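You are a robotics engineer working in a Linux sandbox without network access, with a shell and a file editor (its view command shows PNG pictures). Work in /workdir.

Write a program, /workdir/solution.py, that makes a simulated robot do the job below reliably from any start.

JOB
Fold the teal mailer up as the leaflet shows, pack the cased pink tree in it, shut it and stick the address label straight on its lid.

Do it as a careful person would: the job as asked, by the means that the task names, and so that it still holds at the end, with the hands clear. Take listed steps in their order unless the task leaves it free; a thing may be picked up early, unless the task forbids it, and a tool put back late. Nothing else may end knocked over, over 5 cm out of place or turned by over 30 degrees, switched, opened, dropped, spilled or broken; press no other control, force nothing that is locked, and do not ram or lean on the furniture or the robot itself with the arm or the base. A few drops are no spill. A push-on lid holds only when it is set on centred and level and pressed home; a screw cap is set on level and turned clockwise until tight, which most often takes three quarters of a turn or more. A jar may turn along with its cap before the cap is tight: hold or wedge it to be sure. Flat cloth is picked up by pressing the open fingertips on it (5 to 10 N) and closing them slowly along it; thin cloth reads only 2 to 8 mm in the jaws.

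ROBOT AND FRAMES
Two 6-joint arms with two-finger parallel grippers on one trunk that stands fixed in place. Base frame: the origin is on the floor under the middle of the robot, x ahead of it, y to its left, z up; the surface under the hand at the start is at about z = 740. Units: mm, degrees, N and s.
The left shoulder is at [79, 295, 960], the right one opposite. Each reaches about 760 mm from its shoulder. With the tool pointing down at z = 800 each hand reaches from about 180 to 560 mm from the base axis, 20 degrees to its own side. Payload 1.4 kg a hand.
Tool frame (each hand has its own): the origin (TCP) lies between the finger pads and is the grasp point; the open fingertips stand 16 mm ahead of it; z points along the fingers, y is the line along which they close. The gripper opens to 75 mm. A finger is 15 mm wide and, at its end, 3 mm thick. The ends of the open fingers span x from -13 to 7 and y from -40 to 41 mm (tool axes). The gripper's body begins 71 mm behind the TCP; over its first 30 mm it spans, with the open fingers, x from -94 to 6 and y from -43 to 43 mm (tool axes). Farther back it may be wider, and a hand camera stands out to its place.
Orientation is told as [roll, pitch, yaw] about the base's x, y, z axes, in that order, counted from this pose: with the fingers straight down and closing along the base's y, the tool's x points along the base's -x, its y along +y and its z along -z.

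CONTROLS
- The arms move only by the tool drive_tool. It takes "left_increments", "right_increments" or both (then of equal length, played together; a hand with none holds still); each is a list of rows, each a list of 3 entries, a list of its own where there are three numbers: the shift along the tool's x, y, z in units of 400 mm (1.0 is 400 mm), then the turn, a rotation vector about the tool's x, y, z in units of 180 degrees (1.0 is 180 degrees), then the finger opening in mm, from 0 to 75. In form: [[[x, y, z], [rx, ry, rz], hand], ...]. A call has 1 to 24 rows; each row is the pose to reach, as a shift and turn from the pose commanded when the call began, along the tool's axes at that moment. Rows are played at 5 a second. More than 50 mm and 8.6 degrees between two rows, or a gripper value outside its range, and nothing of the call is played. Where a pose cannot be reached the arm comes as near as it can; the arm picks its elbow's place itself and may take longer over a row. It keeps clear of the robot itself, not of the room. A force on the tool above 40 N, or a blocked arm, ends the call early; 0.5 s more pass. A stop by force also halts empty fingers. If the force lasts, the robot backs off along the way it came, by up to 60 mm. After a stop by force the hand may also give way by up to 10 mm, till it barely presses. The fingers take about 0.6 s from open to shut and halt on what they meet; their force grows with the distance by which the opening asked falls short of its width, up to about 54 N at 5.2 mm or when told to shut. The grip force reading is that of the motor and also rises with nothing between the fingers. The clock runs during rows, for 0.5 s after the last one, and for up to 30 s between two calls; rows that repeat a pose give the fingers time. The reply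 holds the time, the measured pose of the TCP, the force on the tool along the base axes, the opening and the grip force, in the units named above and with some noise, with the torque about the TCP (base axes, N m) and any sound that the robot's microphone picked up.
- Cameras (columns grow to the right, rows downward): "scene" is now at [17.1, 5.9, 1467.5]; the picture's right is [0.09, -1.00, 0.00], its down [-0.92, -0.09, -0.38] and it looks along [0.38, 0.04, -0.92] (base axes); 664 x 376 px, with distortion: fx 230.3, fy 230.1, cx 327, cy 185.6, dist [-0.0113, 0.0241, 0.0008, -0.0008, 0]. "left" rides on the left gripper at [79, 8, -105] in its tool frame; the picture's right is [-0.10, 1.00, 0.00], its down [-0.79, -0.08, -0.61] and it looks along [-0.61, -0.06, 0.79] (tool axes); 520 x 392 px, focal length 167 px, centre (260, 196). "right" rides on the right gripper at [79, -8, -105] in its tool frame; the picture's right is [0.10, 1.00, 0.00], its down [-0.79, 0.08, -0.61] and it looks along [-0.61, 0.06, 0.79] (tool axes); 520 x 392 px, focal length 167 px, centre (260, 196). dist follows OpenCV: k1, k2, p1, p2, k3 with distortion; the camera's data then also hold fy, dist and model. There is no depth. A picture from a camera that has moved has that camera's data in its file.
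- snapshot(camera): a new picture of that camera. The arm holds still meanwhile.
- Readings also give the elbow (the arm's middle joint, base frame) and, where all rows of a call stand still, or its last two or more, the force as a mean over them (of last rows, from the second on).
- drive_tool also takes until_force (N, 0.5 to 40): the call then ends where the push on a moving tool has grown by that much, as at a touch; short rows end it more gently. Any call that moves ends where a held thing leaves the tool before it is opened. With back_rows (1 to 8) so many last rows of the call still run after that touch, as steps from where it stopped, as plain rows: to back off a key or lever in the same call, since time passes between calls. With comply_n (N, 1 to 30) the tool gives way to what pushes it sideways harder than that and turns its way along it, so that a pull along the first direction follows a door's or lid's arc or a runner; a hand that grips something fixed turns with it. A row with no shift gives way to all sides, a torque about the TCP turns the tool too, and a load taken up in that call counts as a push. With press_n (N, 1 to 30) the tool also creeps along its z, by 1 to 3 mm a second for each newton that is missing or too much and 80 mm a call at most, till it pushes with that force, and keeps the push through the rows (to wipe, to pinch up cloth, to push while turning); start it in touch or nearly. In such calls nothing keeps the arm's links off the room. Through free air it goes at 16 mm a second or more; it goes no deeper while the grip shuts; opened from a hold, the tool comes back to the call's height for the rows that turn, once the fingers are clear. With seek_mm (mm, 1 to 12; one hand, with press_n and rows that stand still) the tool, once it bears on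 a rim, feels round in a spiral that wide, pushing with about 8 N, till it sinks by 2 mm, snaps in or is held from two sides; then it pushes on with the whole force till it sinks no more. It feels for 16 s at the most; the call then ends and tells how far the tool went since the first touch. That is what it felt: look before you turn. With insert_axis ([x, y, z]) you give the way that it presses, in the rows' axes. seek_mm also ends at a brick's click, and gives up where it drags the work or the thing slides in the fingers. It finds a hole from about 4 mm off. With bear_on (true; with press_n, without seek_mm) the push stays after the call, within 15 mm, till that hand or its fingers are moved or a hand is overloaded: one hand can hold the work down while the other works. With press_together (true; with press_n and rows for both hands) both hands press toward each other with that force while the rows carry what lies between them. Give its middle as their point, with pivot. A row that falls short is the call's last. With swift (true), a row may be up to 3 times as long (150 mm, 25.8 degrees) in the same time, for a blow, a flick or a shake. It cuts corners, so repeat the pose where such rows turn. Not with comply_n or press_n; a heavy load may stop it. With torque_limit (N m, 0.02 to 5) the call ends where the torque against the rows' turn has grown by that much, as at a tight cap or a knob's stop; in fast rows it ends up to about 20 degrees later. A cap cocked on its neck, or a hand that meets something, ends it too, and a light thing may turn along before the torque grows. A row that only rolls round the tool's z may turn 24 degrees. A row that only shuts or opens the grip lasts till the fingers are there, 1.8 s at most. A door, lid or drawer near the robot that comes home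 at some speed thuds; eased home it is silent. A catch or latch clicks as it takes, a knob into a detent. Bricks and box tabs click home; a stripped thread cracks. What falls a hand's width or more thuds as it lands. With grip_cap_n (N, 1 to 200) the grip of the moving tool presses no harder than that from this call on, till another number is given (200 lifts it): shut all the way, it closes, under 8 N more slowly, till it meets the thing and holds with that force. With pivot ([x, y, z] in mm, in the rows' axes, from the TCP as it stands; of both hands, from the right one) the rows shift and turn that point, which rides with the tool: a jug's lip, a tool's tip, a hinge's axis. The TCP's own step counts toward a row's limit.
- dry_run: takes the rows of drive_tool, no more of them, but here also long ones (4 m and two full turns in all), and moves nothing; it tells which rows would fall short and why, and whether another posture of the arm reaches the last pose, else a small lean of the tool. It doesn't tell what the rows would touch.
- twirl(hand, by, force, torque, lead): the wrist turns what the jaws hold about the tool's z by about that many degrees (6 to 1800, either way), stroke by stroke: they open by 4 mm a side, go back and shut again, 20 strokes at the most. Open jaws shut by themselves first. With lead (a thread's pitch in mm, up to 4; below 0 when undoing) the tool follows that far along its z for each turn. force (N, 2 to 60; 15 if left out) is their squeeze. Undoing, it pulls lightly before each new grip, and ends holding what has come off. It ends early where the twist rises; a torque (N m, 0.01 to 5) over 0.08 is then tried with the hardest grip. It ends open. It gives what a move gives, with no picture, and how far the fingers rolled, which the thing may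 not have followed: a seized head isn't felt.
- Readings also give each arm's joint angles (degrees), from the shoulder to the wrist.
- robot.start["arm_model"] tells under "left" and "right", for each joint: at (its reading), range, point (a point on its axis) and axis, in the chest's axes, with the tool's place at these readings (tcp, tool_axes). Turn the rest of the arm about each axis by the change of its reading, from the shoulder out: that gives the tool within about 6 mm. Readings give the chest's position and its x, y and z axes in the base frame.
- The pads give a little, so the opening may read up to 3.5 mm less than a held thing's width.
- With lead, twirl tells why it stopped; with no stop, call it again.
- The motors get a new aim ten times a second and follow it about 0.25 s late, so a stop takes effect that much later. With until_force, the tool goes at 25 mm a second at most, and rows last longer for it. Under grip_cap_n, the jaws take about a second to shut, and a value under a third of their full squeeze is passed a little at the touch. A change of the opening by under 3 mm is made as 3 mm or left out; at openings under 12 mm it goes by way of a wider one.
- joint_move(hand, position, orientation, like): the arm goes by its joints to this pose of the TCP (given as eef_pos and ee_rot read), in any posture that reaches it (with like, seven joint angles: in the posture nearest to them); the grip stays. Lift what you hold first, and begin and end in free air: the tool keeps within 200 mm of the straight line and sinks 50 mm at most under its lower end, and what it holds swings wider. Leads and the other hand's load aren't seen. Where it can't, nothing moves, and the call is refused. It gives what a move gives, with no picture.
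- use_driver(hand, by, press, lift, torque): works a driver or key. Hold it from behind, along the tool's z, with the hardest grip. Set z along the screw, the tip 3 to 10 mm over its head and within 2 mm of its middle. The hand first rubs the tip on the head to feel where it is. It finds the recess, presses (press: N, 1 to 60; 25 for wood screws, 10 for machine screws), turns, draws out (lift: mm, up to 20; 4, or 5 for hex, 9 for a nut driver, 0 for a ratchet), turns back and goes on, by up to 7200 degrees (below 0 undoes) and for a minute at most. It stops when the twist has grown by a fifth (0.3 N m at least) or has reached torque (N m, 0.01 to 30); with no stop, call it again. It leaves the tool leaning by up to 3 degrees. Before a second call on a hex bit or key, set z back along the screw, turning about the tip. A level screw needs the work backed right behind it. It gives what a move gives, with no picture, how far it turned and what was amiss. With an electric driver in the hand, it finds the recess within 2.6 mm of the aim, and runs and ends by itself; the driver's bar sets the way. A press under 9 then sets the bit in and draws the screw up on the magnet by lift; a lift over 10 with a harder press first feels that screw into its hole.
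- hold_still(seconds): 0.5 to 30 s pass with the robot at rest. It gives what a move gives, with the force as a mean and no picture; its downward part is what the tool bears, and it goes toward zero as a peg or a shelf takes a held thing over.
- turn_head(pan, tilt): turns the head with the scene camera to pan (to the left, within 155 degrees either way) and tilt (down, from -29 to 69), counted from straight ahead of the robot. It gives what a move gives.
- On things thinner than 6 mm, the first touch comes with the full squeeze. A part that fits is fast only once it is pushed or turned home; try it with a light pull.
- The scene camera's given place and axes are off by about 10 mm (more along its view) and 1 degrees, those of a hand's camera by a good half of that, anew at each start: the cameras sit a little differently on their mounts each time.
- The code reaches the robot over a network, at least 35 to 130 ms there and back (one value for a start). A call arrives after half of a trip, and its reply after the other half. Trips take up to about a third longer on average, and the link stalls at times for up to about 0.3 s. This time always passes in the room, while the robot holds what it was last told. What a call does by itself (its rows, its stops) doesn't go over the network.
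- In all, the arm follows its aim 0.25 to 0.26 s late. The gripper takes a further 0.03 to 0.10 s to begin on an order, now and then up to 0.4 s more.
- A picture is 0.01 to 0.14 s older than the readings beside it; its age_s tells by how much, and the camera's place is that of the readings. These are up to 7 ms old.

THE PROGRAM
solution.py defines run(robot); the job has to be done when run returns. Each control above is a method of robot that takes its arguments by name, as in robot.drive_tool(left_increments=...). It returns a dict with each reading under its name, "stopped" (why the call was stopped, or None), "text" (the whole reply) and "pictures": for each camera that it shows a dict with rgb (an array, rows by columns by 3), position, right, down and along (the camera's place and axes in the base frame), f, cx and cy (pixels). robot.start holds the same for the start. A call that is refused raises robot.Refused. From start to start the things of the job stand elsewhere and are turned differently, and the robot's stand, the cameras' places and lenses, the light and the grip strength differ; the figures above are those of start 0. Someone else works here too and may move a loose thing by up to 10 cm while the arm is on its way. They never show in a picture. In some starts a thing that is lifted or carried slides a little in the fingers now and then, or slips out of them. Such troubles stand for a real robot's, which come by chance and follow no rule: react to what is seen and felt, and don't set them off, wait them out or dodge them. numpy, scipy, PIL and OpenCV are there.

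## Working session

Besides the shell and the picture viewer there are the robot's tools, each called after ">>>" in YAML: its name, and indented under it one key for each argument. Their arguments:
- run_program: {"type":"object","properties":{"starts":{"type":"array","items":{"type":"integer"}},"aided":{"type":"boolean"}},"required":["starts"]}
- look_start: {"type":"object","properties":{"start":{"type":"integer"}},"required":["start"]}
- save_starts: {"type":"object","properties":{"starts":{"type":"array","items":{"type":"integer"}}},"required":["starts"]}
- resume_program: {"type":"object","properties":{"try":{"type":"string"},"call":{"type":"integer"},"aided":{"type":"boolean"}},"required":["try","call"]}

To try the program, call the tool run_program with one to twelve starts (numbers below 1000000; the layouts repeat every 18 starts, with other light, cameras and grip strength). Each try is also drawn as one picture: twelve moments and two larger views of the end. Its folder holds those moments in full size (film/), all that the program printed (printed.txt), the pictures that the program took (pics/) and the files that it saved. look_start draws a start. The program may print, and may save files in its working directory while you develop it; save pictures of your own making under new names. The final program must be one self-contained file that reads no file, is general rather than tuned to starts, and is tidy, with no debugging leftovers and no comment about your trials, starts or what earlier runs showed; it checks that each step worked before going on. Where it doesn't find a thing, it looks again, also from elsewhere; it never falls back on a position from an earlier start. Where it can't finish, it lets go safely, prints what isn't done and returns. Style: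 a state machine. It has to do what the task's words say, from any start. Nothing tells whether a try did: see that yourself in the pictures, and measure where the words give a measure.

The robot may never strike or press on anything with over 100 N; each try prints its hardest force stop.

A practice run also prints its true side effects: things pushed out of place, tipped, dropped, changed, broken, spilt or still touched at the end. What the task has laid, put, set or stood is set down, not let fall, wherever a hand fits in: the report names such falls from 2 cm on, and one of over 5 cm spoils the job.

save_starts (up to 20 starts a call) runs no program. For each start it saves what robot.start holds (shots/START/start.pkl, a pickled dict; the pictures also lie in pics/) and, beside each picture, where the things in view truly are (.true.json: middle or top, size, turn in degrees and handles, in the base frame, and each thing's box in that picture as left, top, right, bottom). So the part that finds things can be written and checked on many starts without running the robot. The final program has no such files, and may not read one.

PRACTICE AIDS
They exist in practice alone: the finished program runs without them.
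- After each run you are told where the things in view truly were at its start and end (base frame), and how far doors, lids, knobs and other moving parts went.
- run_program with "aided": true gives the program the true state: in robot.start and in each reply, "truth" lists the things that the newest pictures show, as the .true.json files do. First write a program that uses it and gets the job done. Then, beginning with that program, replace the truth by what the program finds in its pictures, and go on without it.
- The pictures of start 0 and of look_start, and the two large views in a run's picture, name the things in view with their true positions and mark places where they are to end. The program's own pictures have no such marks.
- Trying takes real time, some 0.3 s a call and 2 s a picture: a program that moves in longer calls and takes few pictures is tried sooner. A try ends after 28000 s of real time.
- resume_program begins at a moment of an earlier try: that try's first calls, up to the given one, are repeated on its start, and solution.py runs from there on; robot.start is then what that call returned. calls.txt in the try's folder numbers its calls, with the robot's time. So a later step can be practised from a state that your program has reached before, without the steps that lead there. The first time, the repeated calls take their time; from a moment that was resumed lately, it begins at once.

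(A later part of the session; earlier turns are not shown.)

View /workdir/w/c.png

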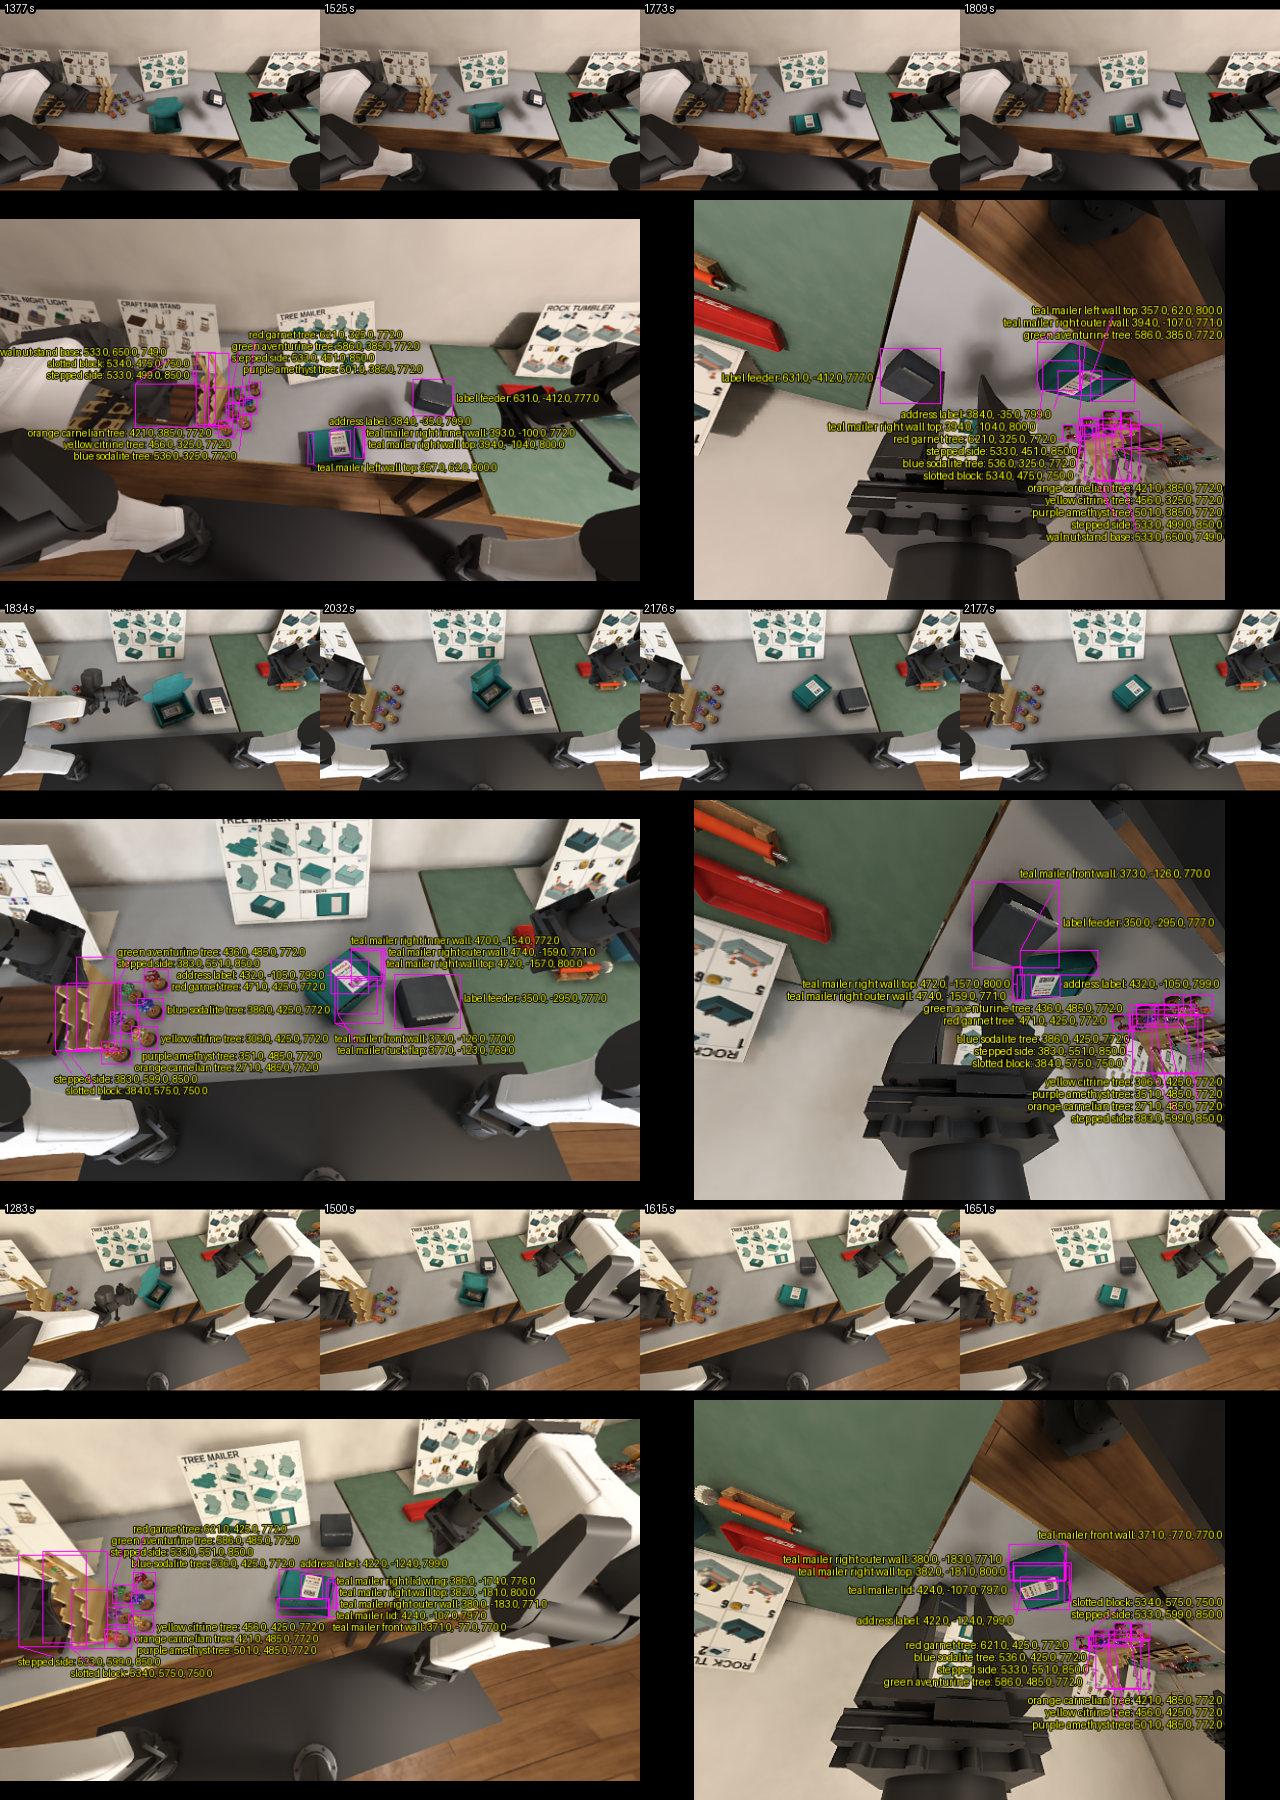

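>>> run_program:
  starts: [249,253,255,260]

```text
start 249: the program ran to its end; ended at 2046 s after 1168 calls; force stops 0; side effects: none; picture: runs/124_start249/film.png
truly, at the start (base frame, mm): teal mailer middle [241.0, 85.0, 741.0], turned -104.0 degrees; cased pink tree middle [451.0, 269.0, 760.0], turned -39.0 degrees; teal mailer inside top [245.0, 84.0, 743.0], turned -104.0 degrees; address label middle [389.0, -267.0, 815.0], turned -94.0 degrees; teal mailer left back ear middle [352.0, 171.0, 741.0], turned to 0.0 degrees (shut 90.0, open 0.0); teal mailer left wall top middle [278.0, 230.0, 741.0], turned to 0.0 degrees (shut 90.0, open 0.0); teal mailer left outer wall middle [270.0, 199.0, 741.0], turned to -0.0 degrees (shut 90.0, open 0.0); teal mailer left inner wall middle [285.0, 261.0, 741.0], turned to 0.0 degrees (shut 90.0, open 0.0); teal mailer left lid wing middle [436.0, 138.0, 741.0], turned to 0.0 degrees (shut 90.0, open 0.0); teal mailer back wall middle [327.0, 63.0, 741.0], turned to -0.0 degrees (shut 90.0, open 0.0); teal mailer left front ear middle [184.0, 213.0, 741.0], turned to -0.0 degrees (shut 90.0, open 0.0); blue sodalite tree middle [336.0, 425.0, 772.0], turned -90.0 degrees; label feeder middle [429.0, -269.0, 777.0], turned -94.0 degrees; teal mailer lid middle [411.0, 42.0, 741.0], turned to -0.0 degrees (shut 90.0, open 0.0); yellow citrine tree middle [256.0, 425.0, 772.0], turned -90.0 degrees; red garnet tree middle [421.0, 425.0, 772.0], turned -90.0 degrees
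truly, at the end (base frame, mm): address label middle [418.0, -50.0, 799.0], turned -39.0 degrees; blue sodalite tree middle [336.0, 425.0, 772.0], turned -90.0 degrees; stepped side middle [333.0, 551.0, 850.0], turned -90.0 degrees; yellow citrine tree middle [256.0, 425.0, 772.0], turned -90.0 degrees; purple amethyst tree middle [301.0, 485.0, 772.0], turned -90.0 degrees; green aventurine tree middle [386.0, 485.0, 772.0], turned -90.0 degrees; red garnet tree middle [421.0, 425.0, 772.0], turned -90.0 degrees; orange carnelian tree middle [221.0, 485.0, 772.0], turned -90.0 degrees; stepped side middle [333.0, 599.0, 850.0], turned -90.0 degrees; slotted block middle [333.0, 575.0, 750.0], turned -90.0 degrees; label feeder middle [429.0, -269.0, 777.0], turned -94.0 degrees; walnut stand base middle [333.0, 750.0, 749.0], turned -90.0 degrees; teal mailer front wall middle [365.0, -85.0, 770.0], turned to 90.1 degrees (shut 90.0, open 0.0); new roller middle [381.0, -750.0, 766.0], turned -90.0 degrees; teal mailer right wall top middle [468.0, -95.0, 800.0], turned to 80.7 degrees (shut 90.0, open 0.0); roller cradle middle [381.0, -745.0, 752.0], turned -90.0 degrees
truly, parts that move: teal mailer left back ear turns from 90 (shut) to 0 (open) degrees: 0 at the start, -0.7 to 132.9 on the way, 89.5 at the end; teal mailer left wall top turns from 90 (shut) to 0 (open) degrees: 0 at the start, 0 to 104.4 on the way, 79.9 at the end; teal mailer left outer wall turns from 90 (shut) to 0 (open) degrees: -0 at the start, -0.1 to 90.5 on the way, 89.6 at the end; teal mailer left inner wall turns from 90 (shut) to 0 (open) degrees: 0 at the start, -0.1 to 113 on the way, 99.3 at the end; teal mailer left lid wing turns from 90 (shut) to 0 (open) degrees: 0 at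 the start, -3 to 155 on the way, 89 at the end; teal mailer back wall turns from 90 (shut) to 0 (open) degrees: -0 at the start, -0 to 91.3 on the way, 89.9 at the end; teal mailer left front ear turns from 90 (shut) to 0 (open) degrees: -0 at the start, -14.3 to 134.8 on the way, 89.5 at the end; teal mailer lid turns from 90 (shut) to 0 (open) degrees: -0 at the start, -2.5 to 93.3 on the way, 92.4 at the end
crease the back wall: a move ended early: stopped in row 5 (left hand): the arm was blocked; the commanded pose is now the measured one
pack the tree: there is no place where the hands can do it
pack the tree: there is no place where the hands can do it
The mailer is folded, packed, shut and labelled.

start 253: the program ran to its end; ended at 1767 s after 1008 calls; force stops 0; side effects: none; picture: runs/124_start253/film.png
truly, at the start (base frame, mm): teal mailer middle [480.0, 21.0, 741.0], turned -140.0 degrees; cased pink tree middle [381.0, 323.0, 760.0], turned 133.0 degrees; teal mailer inside top [483.0, 18.0, 743.0], turned -140.0 degrees; address label middle [351.0, -278.0, 815.0], turned -95.0 degrees; label feeder middle [391.0, -281.0, 777.0], turned -95.0 degrees; teal mailer right inner wall middle [341.0, -96.0, 741.0], turned to 0.0 degrees (shut 90.0, open 0.0); teal mailer right wall top middle [365.0, -76.0, 741.0], turned to 0.0 degrees (shut 90.0, open 0.0); teal mailer right back ear middle [451.0, -117.0, 741.0], turned to 0.0 degrees (shut 90.0, open 0.0); teal mailer right outer wall middle [390.0, -55.0, 741.0], turned to -0.0 degrees (shut 90.0, open 0.0); teal mailer front wall middle [424.0, 88.0, 741.0], turned to 0.0 degrees (shut 90.0, open 0.0); teal mailer right lid wing middle [518.0, -177.0, 741.0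], turned to 0.0 degrees (shut 90.0, open 0.0); teal mailer left front ear middle [510.0, 158.0, 741.0], turned to -0.0 degrees (shut 90.0, open 0.0); teal mailer right front ear middle [339.0, 16.0, 741.0], turned to -0.0 degrees (shut 90.0, open 0.0); yellow citrine tree middle [356.0, 425.0, 772.0], turned -90.0 degrees; blue sodalite tree middle [436.0, 425.0, 772.0], turned -90.0 degrees; teal mailer back wall middle [537.0, -47.0, 741.0], turned to -0.0 degrees (shut 90.0, open 0.0)
truly, at the end (base frame, mm): address label middle [426.0, -72.0, 799.0], turned -48.0 degrees; yellow citrine tree middle [356.0, 425.0, 772.0], turned -90.0 degrees; orange carnelian tree middle [321.0, 485.0, 772.0], turned -90.0 degrees; purple amethyst tree middle [401.0, 485.0, 772.0], turned -90.0 degrees; blue sodalite tree middle [436.0, 425.0, 772.0], turned -90.0 degrees; stepped side middle [433.0, 551.0, 850.0], turned -90.0 degrees; label feeder middle [391.0, -281.0, 777.0], turned -95.0 degrees; green aventurine tree middle [486.0, 485.0, 772.0], turned -90.0 degrees; stepped side middle [433.0, 599.0, 850.0], turned -90.0 degrees; red garnet tree middle [521.0, 425.0, 772.0], turned -90.0 degrees; slotted block middle [434.0, 575.0, 750.0], turned -90.0 degrees; teal mailer right wall top middle [468.0, -122.0, 800.0], turned to 79.5 degrees (shut 90.0, open 0.0); teal mailer front wall middle [367.0, -95.0, 770.0], turned to 89.4 degrees (shut 90.0, open 0.0); teal mailer right outer wall middle [470.0, -124.0, 771.0], turned to 89.6 degrees (shut 90.0, open 0.0); teal mailer right inner wall middle [465.0, -119.0, 772.0], turned to 99.7 degrees (shut 90.0, open 0.0); teal mailer tuck flap middle [371.0, -91.0, 769.0], turned to 83.2 degrees (shut 90.0, open 0.0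)
truly, parts that move: teal mailer right inner wall turns from 90 (shut) to 0 (open) degrees: 0 at the start, 0 to 113 on the way, 99.7 at the end; teal mailer right wall top turns from 90 (shut) to 0 (open) degrees: 0 at the start, 0 to 94.7 on the way, 79.5 at the end; teal mailer right back ear turns from 90 (shut) to 0 (open) degrees: 0 at the start, 0 to 134.4 on the way, 89.5 at the end; teal mailer right outer wall turns from 90 (shut) to 0 (open) degrees: -0 at the start, -0.3 to 90.5 on the way, 89.6 at the end; teal mailer front wall turns from 90 (shut) to 0 (open) degrees: 0 at the start, 0 to 142.9 on the way, 89.4 at the end; teal mailer right lid wing turns from 90 (shut) to 0 (open) degrees: 0 at the start, 0 to 153.1 on the way, 89 at the end; teal mailer left front ear turns from 90 (shut) to 0 (open) degrees: -0 at the start, -13.7 to 128.6 on the way, 89.5 at the end; teal mailer right front ear turns from 90 (shut) to 0 (open) degrees: -0 at the start, -13.7 to 131 on the way, 89.5 at the end
make room: a move ended early: stopped in row 8 (left hand): the held thing left the tool; the commanded pose is now the measured one
fold in the left front ear: no free way for the left hand
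close the left side: a move ended early: out of reach
The mailer is folded, packed, shut and labelled.

start 255: the program ran to its end; ended at 3290 s after 1959 calls; force stops 0; side effects: none; picture: runs/124_start255/film.png
truly, at the start (base frame, mm): teal mailer middle [270.0, 54.0, 741.0], turned -103.0 degrees; cased pink tree middle [506.0, 261.0, 760.0], turned -71.0 degrees; teal mailer inside top [274.0, 53.0, 743.0], turned -103.0 degrees; address label middle [443.0, -250.0, 815.0], turned -97.0 degrees; stepped side middle [383.0, 551.0, 850.0], turned -90.0 degrees; stepped side middle [383.0, 599.0, 850.0], turned -90.0 degrees; orange carnelian tree middle [271.0, 485.0, 772.0], turned -90.0 degrees; purple amethyst tree middle [351.0, 485.0, 772.0], turned -90.0 degrees; teal mailer right back ear middle [330.0, -73.0, 741.0], turned to 0.0 degrees (shut 90.0, open 0.0); yellow citrine tree middle [306.0, 425.0, 772.0], turned -90.0 degrees; slotted block middle [384.0, 575.0, 750.0], turned -90.0 degrees; teal mailer right wall top middle [237.0, -92.0, 741.0], turned to 0.0 degrees (shut 90.0, open 0.0); teal mailer right outer wall middle [244.0, -60.0, 741.0], turned to -0.0 degrees (shut 90.0, open 0.0); green aventurine tree middle [436.0, 485.0, 772.0], turned -90.0 degrees; teal mailer right inner wall middle [230.0, -123.0, 741.0], turned to 0.0 degrees (shut 90.0, open 0.0); blue sodalite tree middle [386.0, 425.0, 772.0], turned -90.0 degrees
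truly, at the end (base frame, mm): address label middle [360.0, 71.0, 799.0], turned -70.0 degrees; yellow citrine tree middle [306.0, 425.0, 772.0], turned -90.0 degrees; orange carnelian tree middle [271.0, 485.0, 772.0], turned -90.0 degrees; purple amethyst tree middle [351.0, 485.0, 772.0], turned -90.0 degrees; blue sodalite tree middle [386.0, 425.0, 772.0], turned -90.0 degrees; stepped side middle [383.0, 551.0, 850.0], turned -90.0 degrees; green aventurine tree middle [436.0, 485.0, 772.0], turned -90.0 degrees; stepped side middle [383.0, 599.0, 850.0], turned -90.0 degrees; red garnet tree middle [471.0, 425.0, 772.0], turned -90.0 degrees; slotted block middle [384.0, 575.0, 750.0], turned -90.0 degrees; label feeder middle [483.0, -256.0, 777.0], turned -97.0 degrees; teal mailer left wall top middle [320.0, 159.0, 800.0], turned to 81.2 degrees (shut 90.0, open 0.0); teal mailer left outer wall middle [319.0, 162.0, 771.0], turned to 89.6 degrees (shut 90.0, open 0.0); teal mailer left inner wall middle [321.0, 156.0, 772.0], turned to 98.0 degrees (shut 90.0, open 0.0); teal mailer lid middle [350.0, 80.0, 797.0], turned to 91.8 degrees (shut 90.0, open 0.0); teal mailer back wall middle [404.0, 100.0, 771.0], turned to 90.5 degrees (shut 90.0, open 0.0)
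truly, parts that move: teal mailer right back ear turns from 90 (shut) to 0 (open) degrees: 0 at the start, 0 to 133.6 on the way, 89.5 at the end; teal mailer right wall top turns from 90 (shut) to 0 (open) degrees: 0 at the start, -0.3 to 108.9 on the way, 81.3 at the end; teal mailer right outer wall turns from 90 (shut) to 0 (open) degrees: -0 at the start, -0.1 to 90.5 on the way, 89.6 at the end; teal mailer right inner wall turns from 90 (shut) to 0 (open) degrees: 0 at the start, 0 to 110.2 on the way, 97.9 at the end; teal mailer right lid wing turns from 90 (shut) to 0 (open) degrees: 0 at the start, -0.2 to 152.5 on the way, 89 at the end; teal mailer back wall turns from 90 (shut) to 0 (open) degrees: -0 at the start, -0 to 92.3 on the way, 90.5 at the end; teal mailer lid turns from 90 (shut) to 0 (open) degrees: -0 at the start, -1.5 to 91.9 on the way, 91.8 at the end; teal mailer right front ear turns from 90 (shut) to 0 (open) degrees: -0 at the start, -1.5 to 135.6 on the way, 89.5 at the end
fold in the left front ear: a move ended early: out of reach
fold in the left front ear: no free way for the left hand
pack the tree: there is no place where the hands can do it
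pack the tree: there is no place where the hands can do it
pack the tree: there is no place where the hands can do it
pack the tree: there is no place where the hands can do it
The mailer is folded, packed, shut and labelled.

start 260: the program ran to its end; ended at 1768 s after 993 calls; force stops 0; side effects: none; picture: runs/124_start260/film.png
truly, at the start (base frame, mm): teal mailer middle [401.0, 14.0, 741.0], turned -96.0 degrees; cased pink tree middle [578.0, 191.0, 760.0], turned 142.0 degrees; teal mailer inside top [405.0, 14.0, 743.0], turned -96.0 degrees; address label middle [566.0, -280.0, 815.0], turned -73.0 degrees; orange carnelian tree middle [371.0, 485.0, 772.0], turned -90.0 degrees; yellow citrine tree middle [406.0, 425.0, 772.0], turned -90.0 degrees; purple amethyst tree middle [451.0, 485.0, 772.0], turned -90.0 degrees; blue sodalite tree middle [486.0, 425.0, 772.0], turned -90.0 degrees; stepped side middle [483.0, 551.0, 850.0], turned -90.0 degrees; stepped side middle [483.0, 599.0, 850.0], turned -90.0 degrees; slotted block middle [484.0, 575.0, 750.0], turned -90.0 degrees; green aventurine tree middle [536.0, 485.0, 772.0], turned -90.0 degrees; new roller middle [531.0, -750.0, 766.0], turned -90.0 degrees; roller cradle middle [531.0, -745.0, 752.0], turned -90.0 degrees; red garnet tree middle [571.0, 425.0, 772.0], turned -90.0 degrees; teal mailer left inner wall middle [421.0, 195.0, 741.0], turned to 0.0 degrees (shut 90.0, open 0.0)
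truly, at the end (base frame, mm): address label middle [413.0, -83.0, 799.0], turned -39.0 degrees; orange carnelian tree middle [371.0, 485.0, 772.0], turned -90.0 degrees; yellow citrine tree middle [406.0, 425.0, 772.0], turned -90.0 degrees; purple amethyst tree middle [451.0, 485.0, 772.0], turned -90.0 degrees; blue sodalite tree middle [486.0, 425.0, 772.0], turned -90.0 degrees; stepped side middle [483.0, 551.0, 850.0], turned -90.0 degrees; green aventurine tree middle [536.0, 485.0, 772.0], turned -90.0 degrees; stepped side middle [483.0, 599.0, 850.0], turned -90.0 degrees; slotted block middle [484.0, 575.0, 750.0], turned -90.0 degrees; red garnet tree middle [571.0, 425.0, 772.0], turned -90.0 degrees; teal mailer front wall middle [364.0, -123.0, 770.0], turned to 89.3 degrees (shut 90.0, open 0.0); teal mailer right wall top middle [467.0, -131.0, 800.0], turned to 79.8 degrees (shut 90.0, open 0.0); teal mailer tuck flap middle [367.0, -119.0, 769.0], turned to 83.8 degrees (shut 90.0, open 0.0); label feeder middle [604.0, -269.0, 777.0], turned -73.0 degrees; teal mailer right outer wall middle [470.0, -133.0, 771.0], turned to 89.6 degrees (shut 90.0, open 0.0); teal mailer right inner wall middle [464.0, -129.0, 772.0], turned to 99.4 degrees (shut 90.0, open 0.0)
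truly, parts that move: teal mailer left inner wall turns from 90 (shut) to 0 (open) degrees: 0 at the start, -0.1 to 117.2 on the way, 98.9 at the end; teal mailer left wall top turns from 90 (shut) to 0 (open) degrees: 0 at the start, -0.2 to 91.5 on the way, 80.3 at the end; teal mailer left outer wall turns from 90 (shut) to 0 (open) degrees: -0 at the start, -0.5 to 90.5 on the way, 89.6 at the end; teal mailer left front ear turns from 90 (shut) to 0 (open) degrees: -0 at the start, -2.5 to 129.9 on the way, 89.5 at the end; teal mailer left back ear turns from 90 (shut) to 0 (open) degrees: 0 at the start, -0.7 to 132.6 on the way, 89.5 at the end; teal mailer right inner wall turns from 90 (shut) to 0 (open) degrees: 0 at the start, 0 to 116 on the way, 99.4 at the end; teal mailer right wall top turns from 90 (shut) to 0 (open) degrees: 0 at the start, -0.1 to 94.9 on the way, 79.8 at the end; teal mailer right outer wall turns from 90 (shut) to 0 (open) degrees: -0 at the start, -0.1 to 90.5 on the way, 89.6 at the end
The mailer is folded, packed, shut and labelled.
```

```bash
cd /workdir; cmp solution.py w/sol_124.py && cmp solution.py runs/124_start260/solution.py && echo same; python3 -c "
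import cv2,numpy as np
for o,ss in (('c',(249,253)),('d',(255,260))):
    cv2.imwrite(f'w/{o}.png',np.vstack([cv2.imread(f'runs/124_start{s}/film.png') for s in ss]))
a=lambda x,y:np.degrees(np.arctan2(y,x))
for s,p,q,loc,lab in ((249,(365,-85),(468,-95),(59,-85),-39),(253,(367,-95),(470,-124),(59,-88.2),-48),(255,(319,162),(404,100),(59,-88.2),-70),(260,(364,-123),(470,-133),(59,-88.2),-39),(240,(357,62),(394,-104),(0,-1),-78),(241,(373,-126),(474,-159),(59,-88.2),-53),(245,(371,-77),(380,-183),(59,-88.2),-119)):
    print(s,round(lab+90-(a(q[0]-p[0],q[1]-p[1])-a(*loc)),1))
"
```

```text
same
249 1.3
253 1.5
255 -0.1
260 0.2
240 -0.6
241 -1.1
245 -0.1
```

View /workdir/w/c.png

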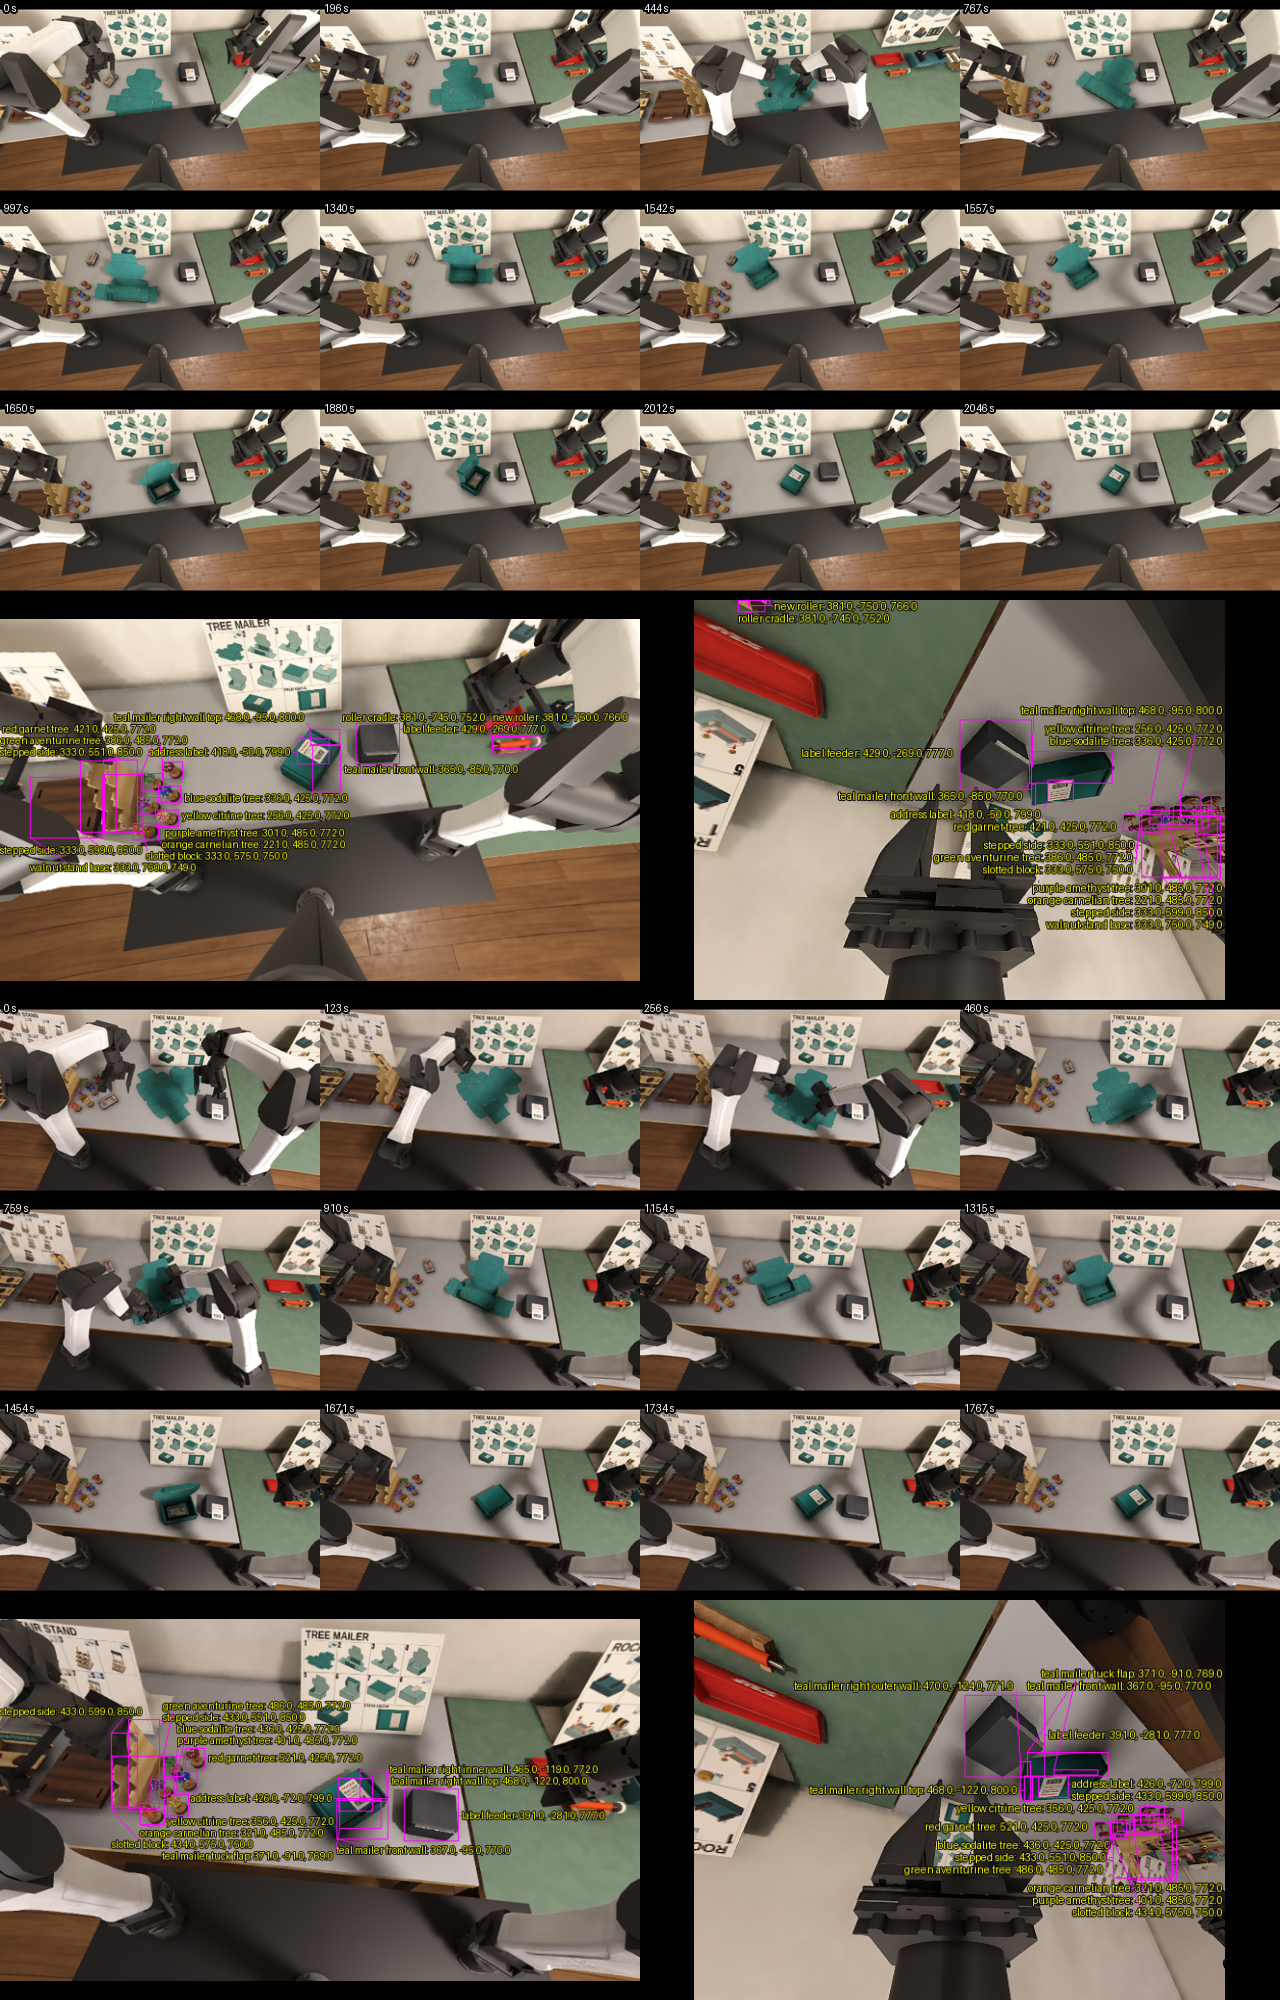

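View /workdir/w/d.png

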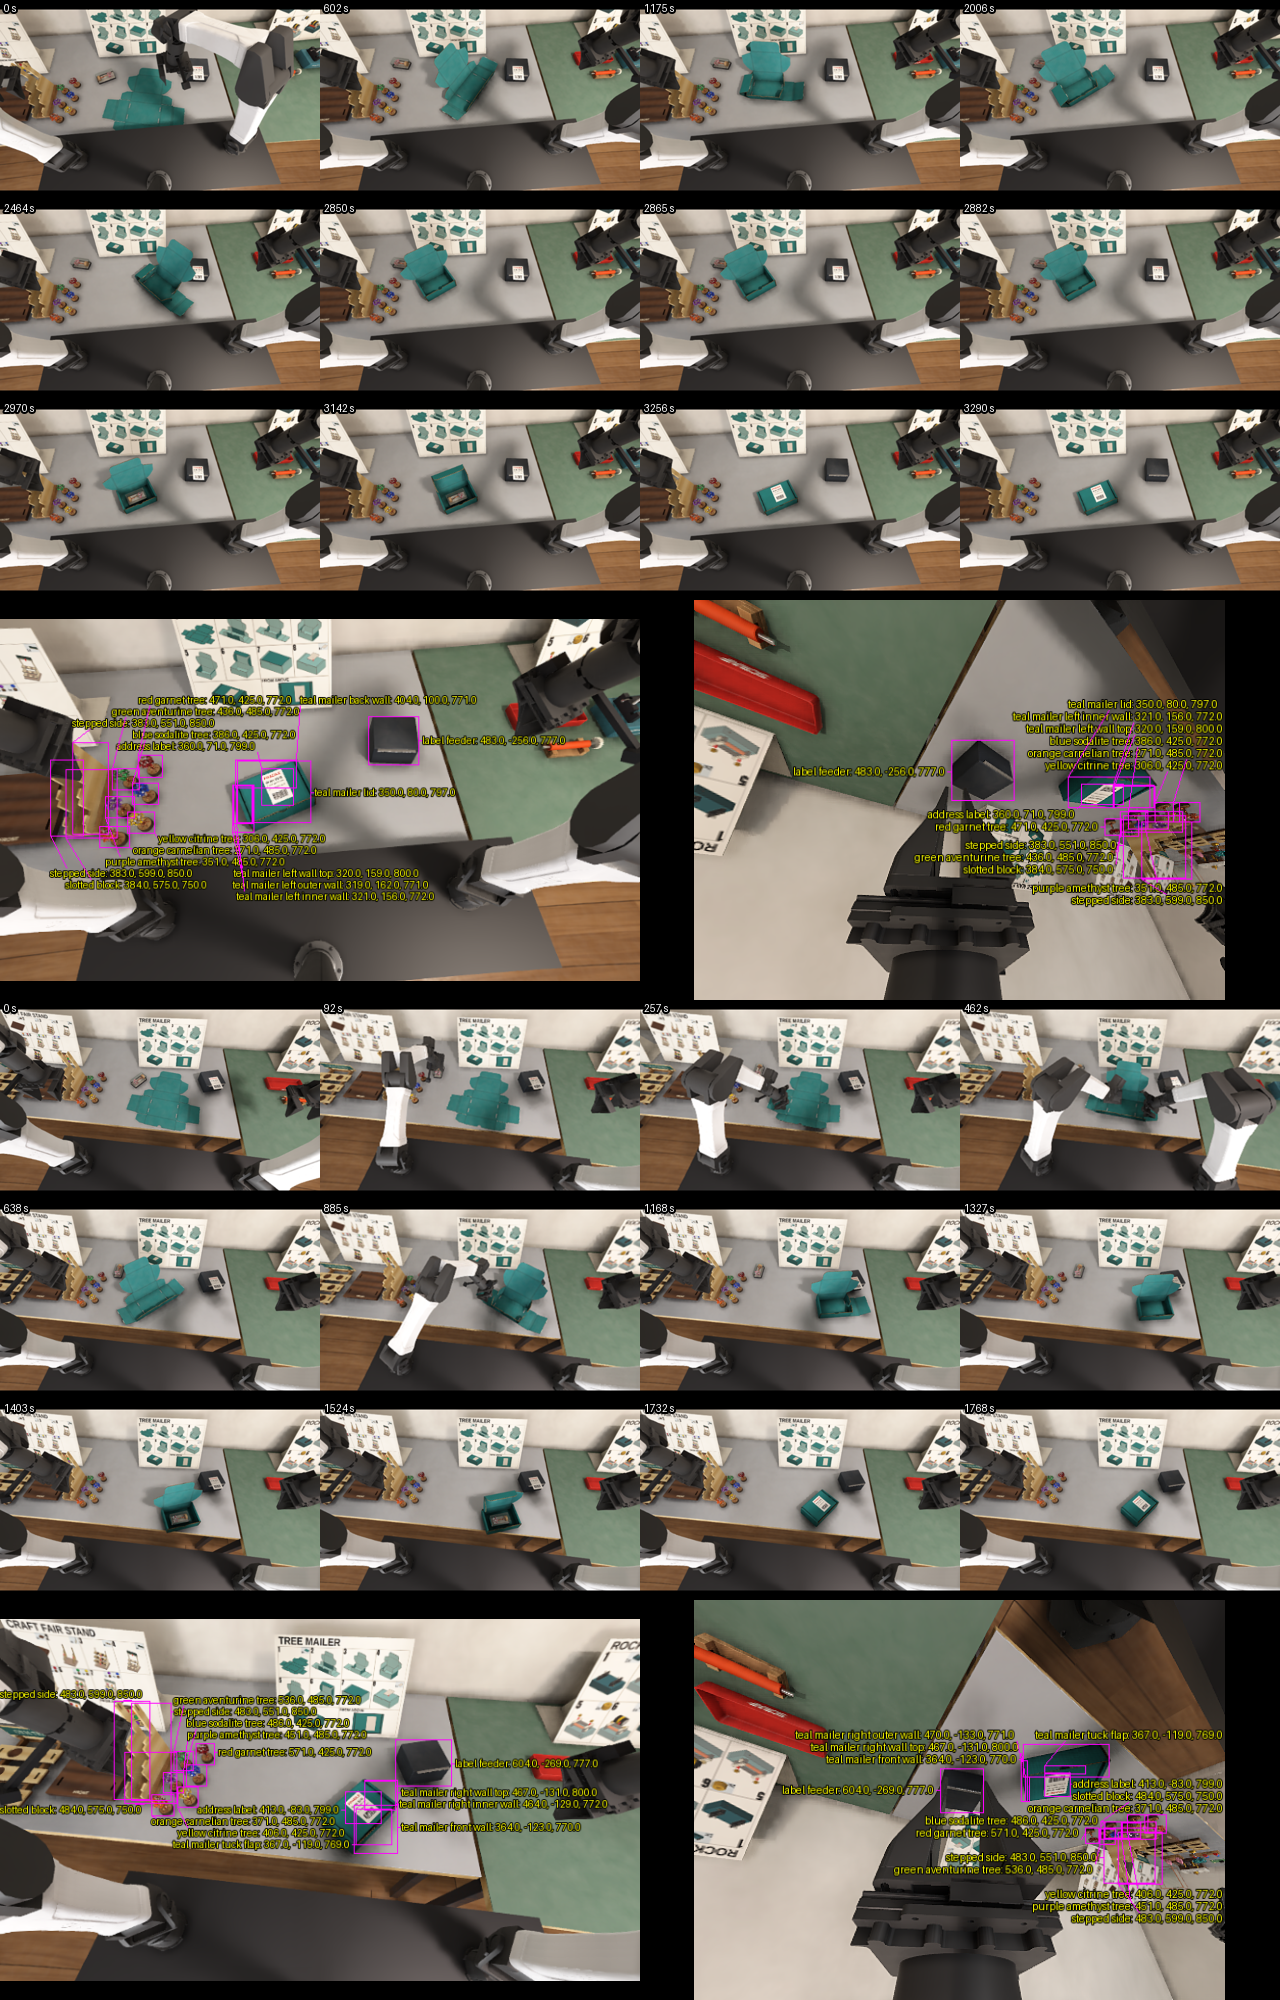

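```bash
cd /workdir && cmp solution.py w/sol_124.py && echo identical; python3 -m py_compile solution.py && echo compiles; wc -l solution.py; grep -nE "open\(|np\.load|pickle|imread|truth" solution.py | head
```

```text
identical
compiles
3055 solution.py
```

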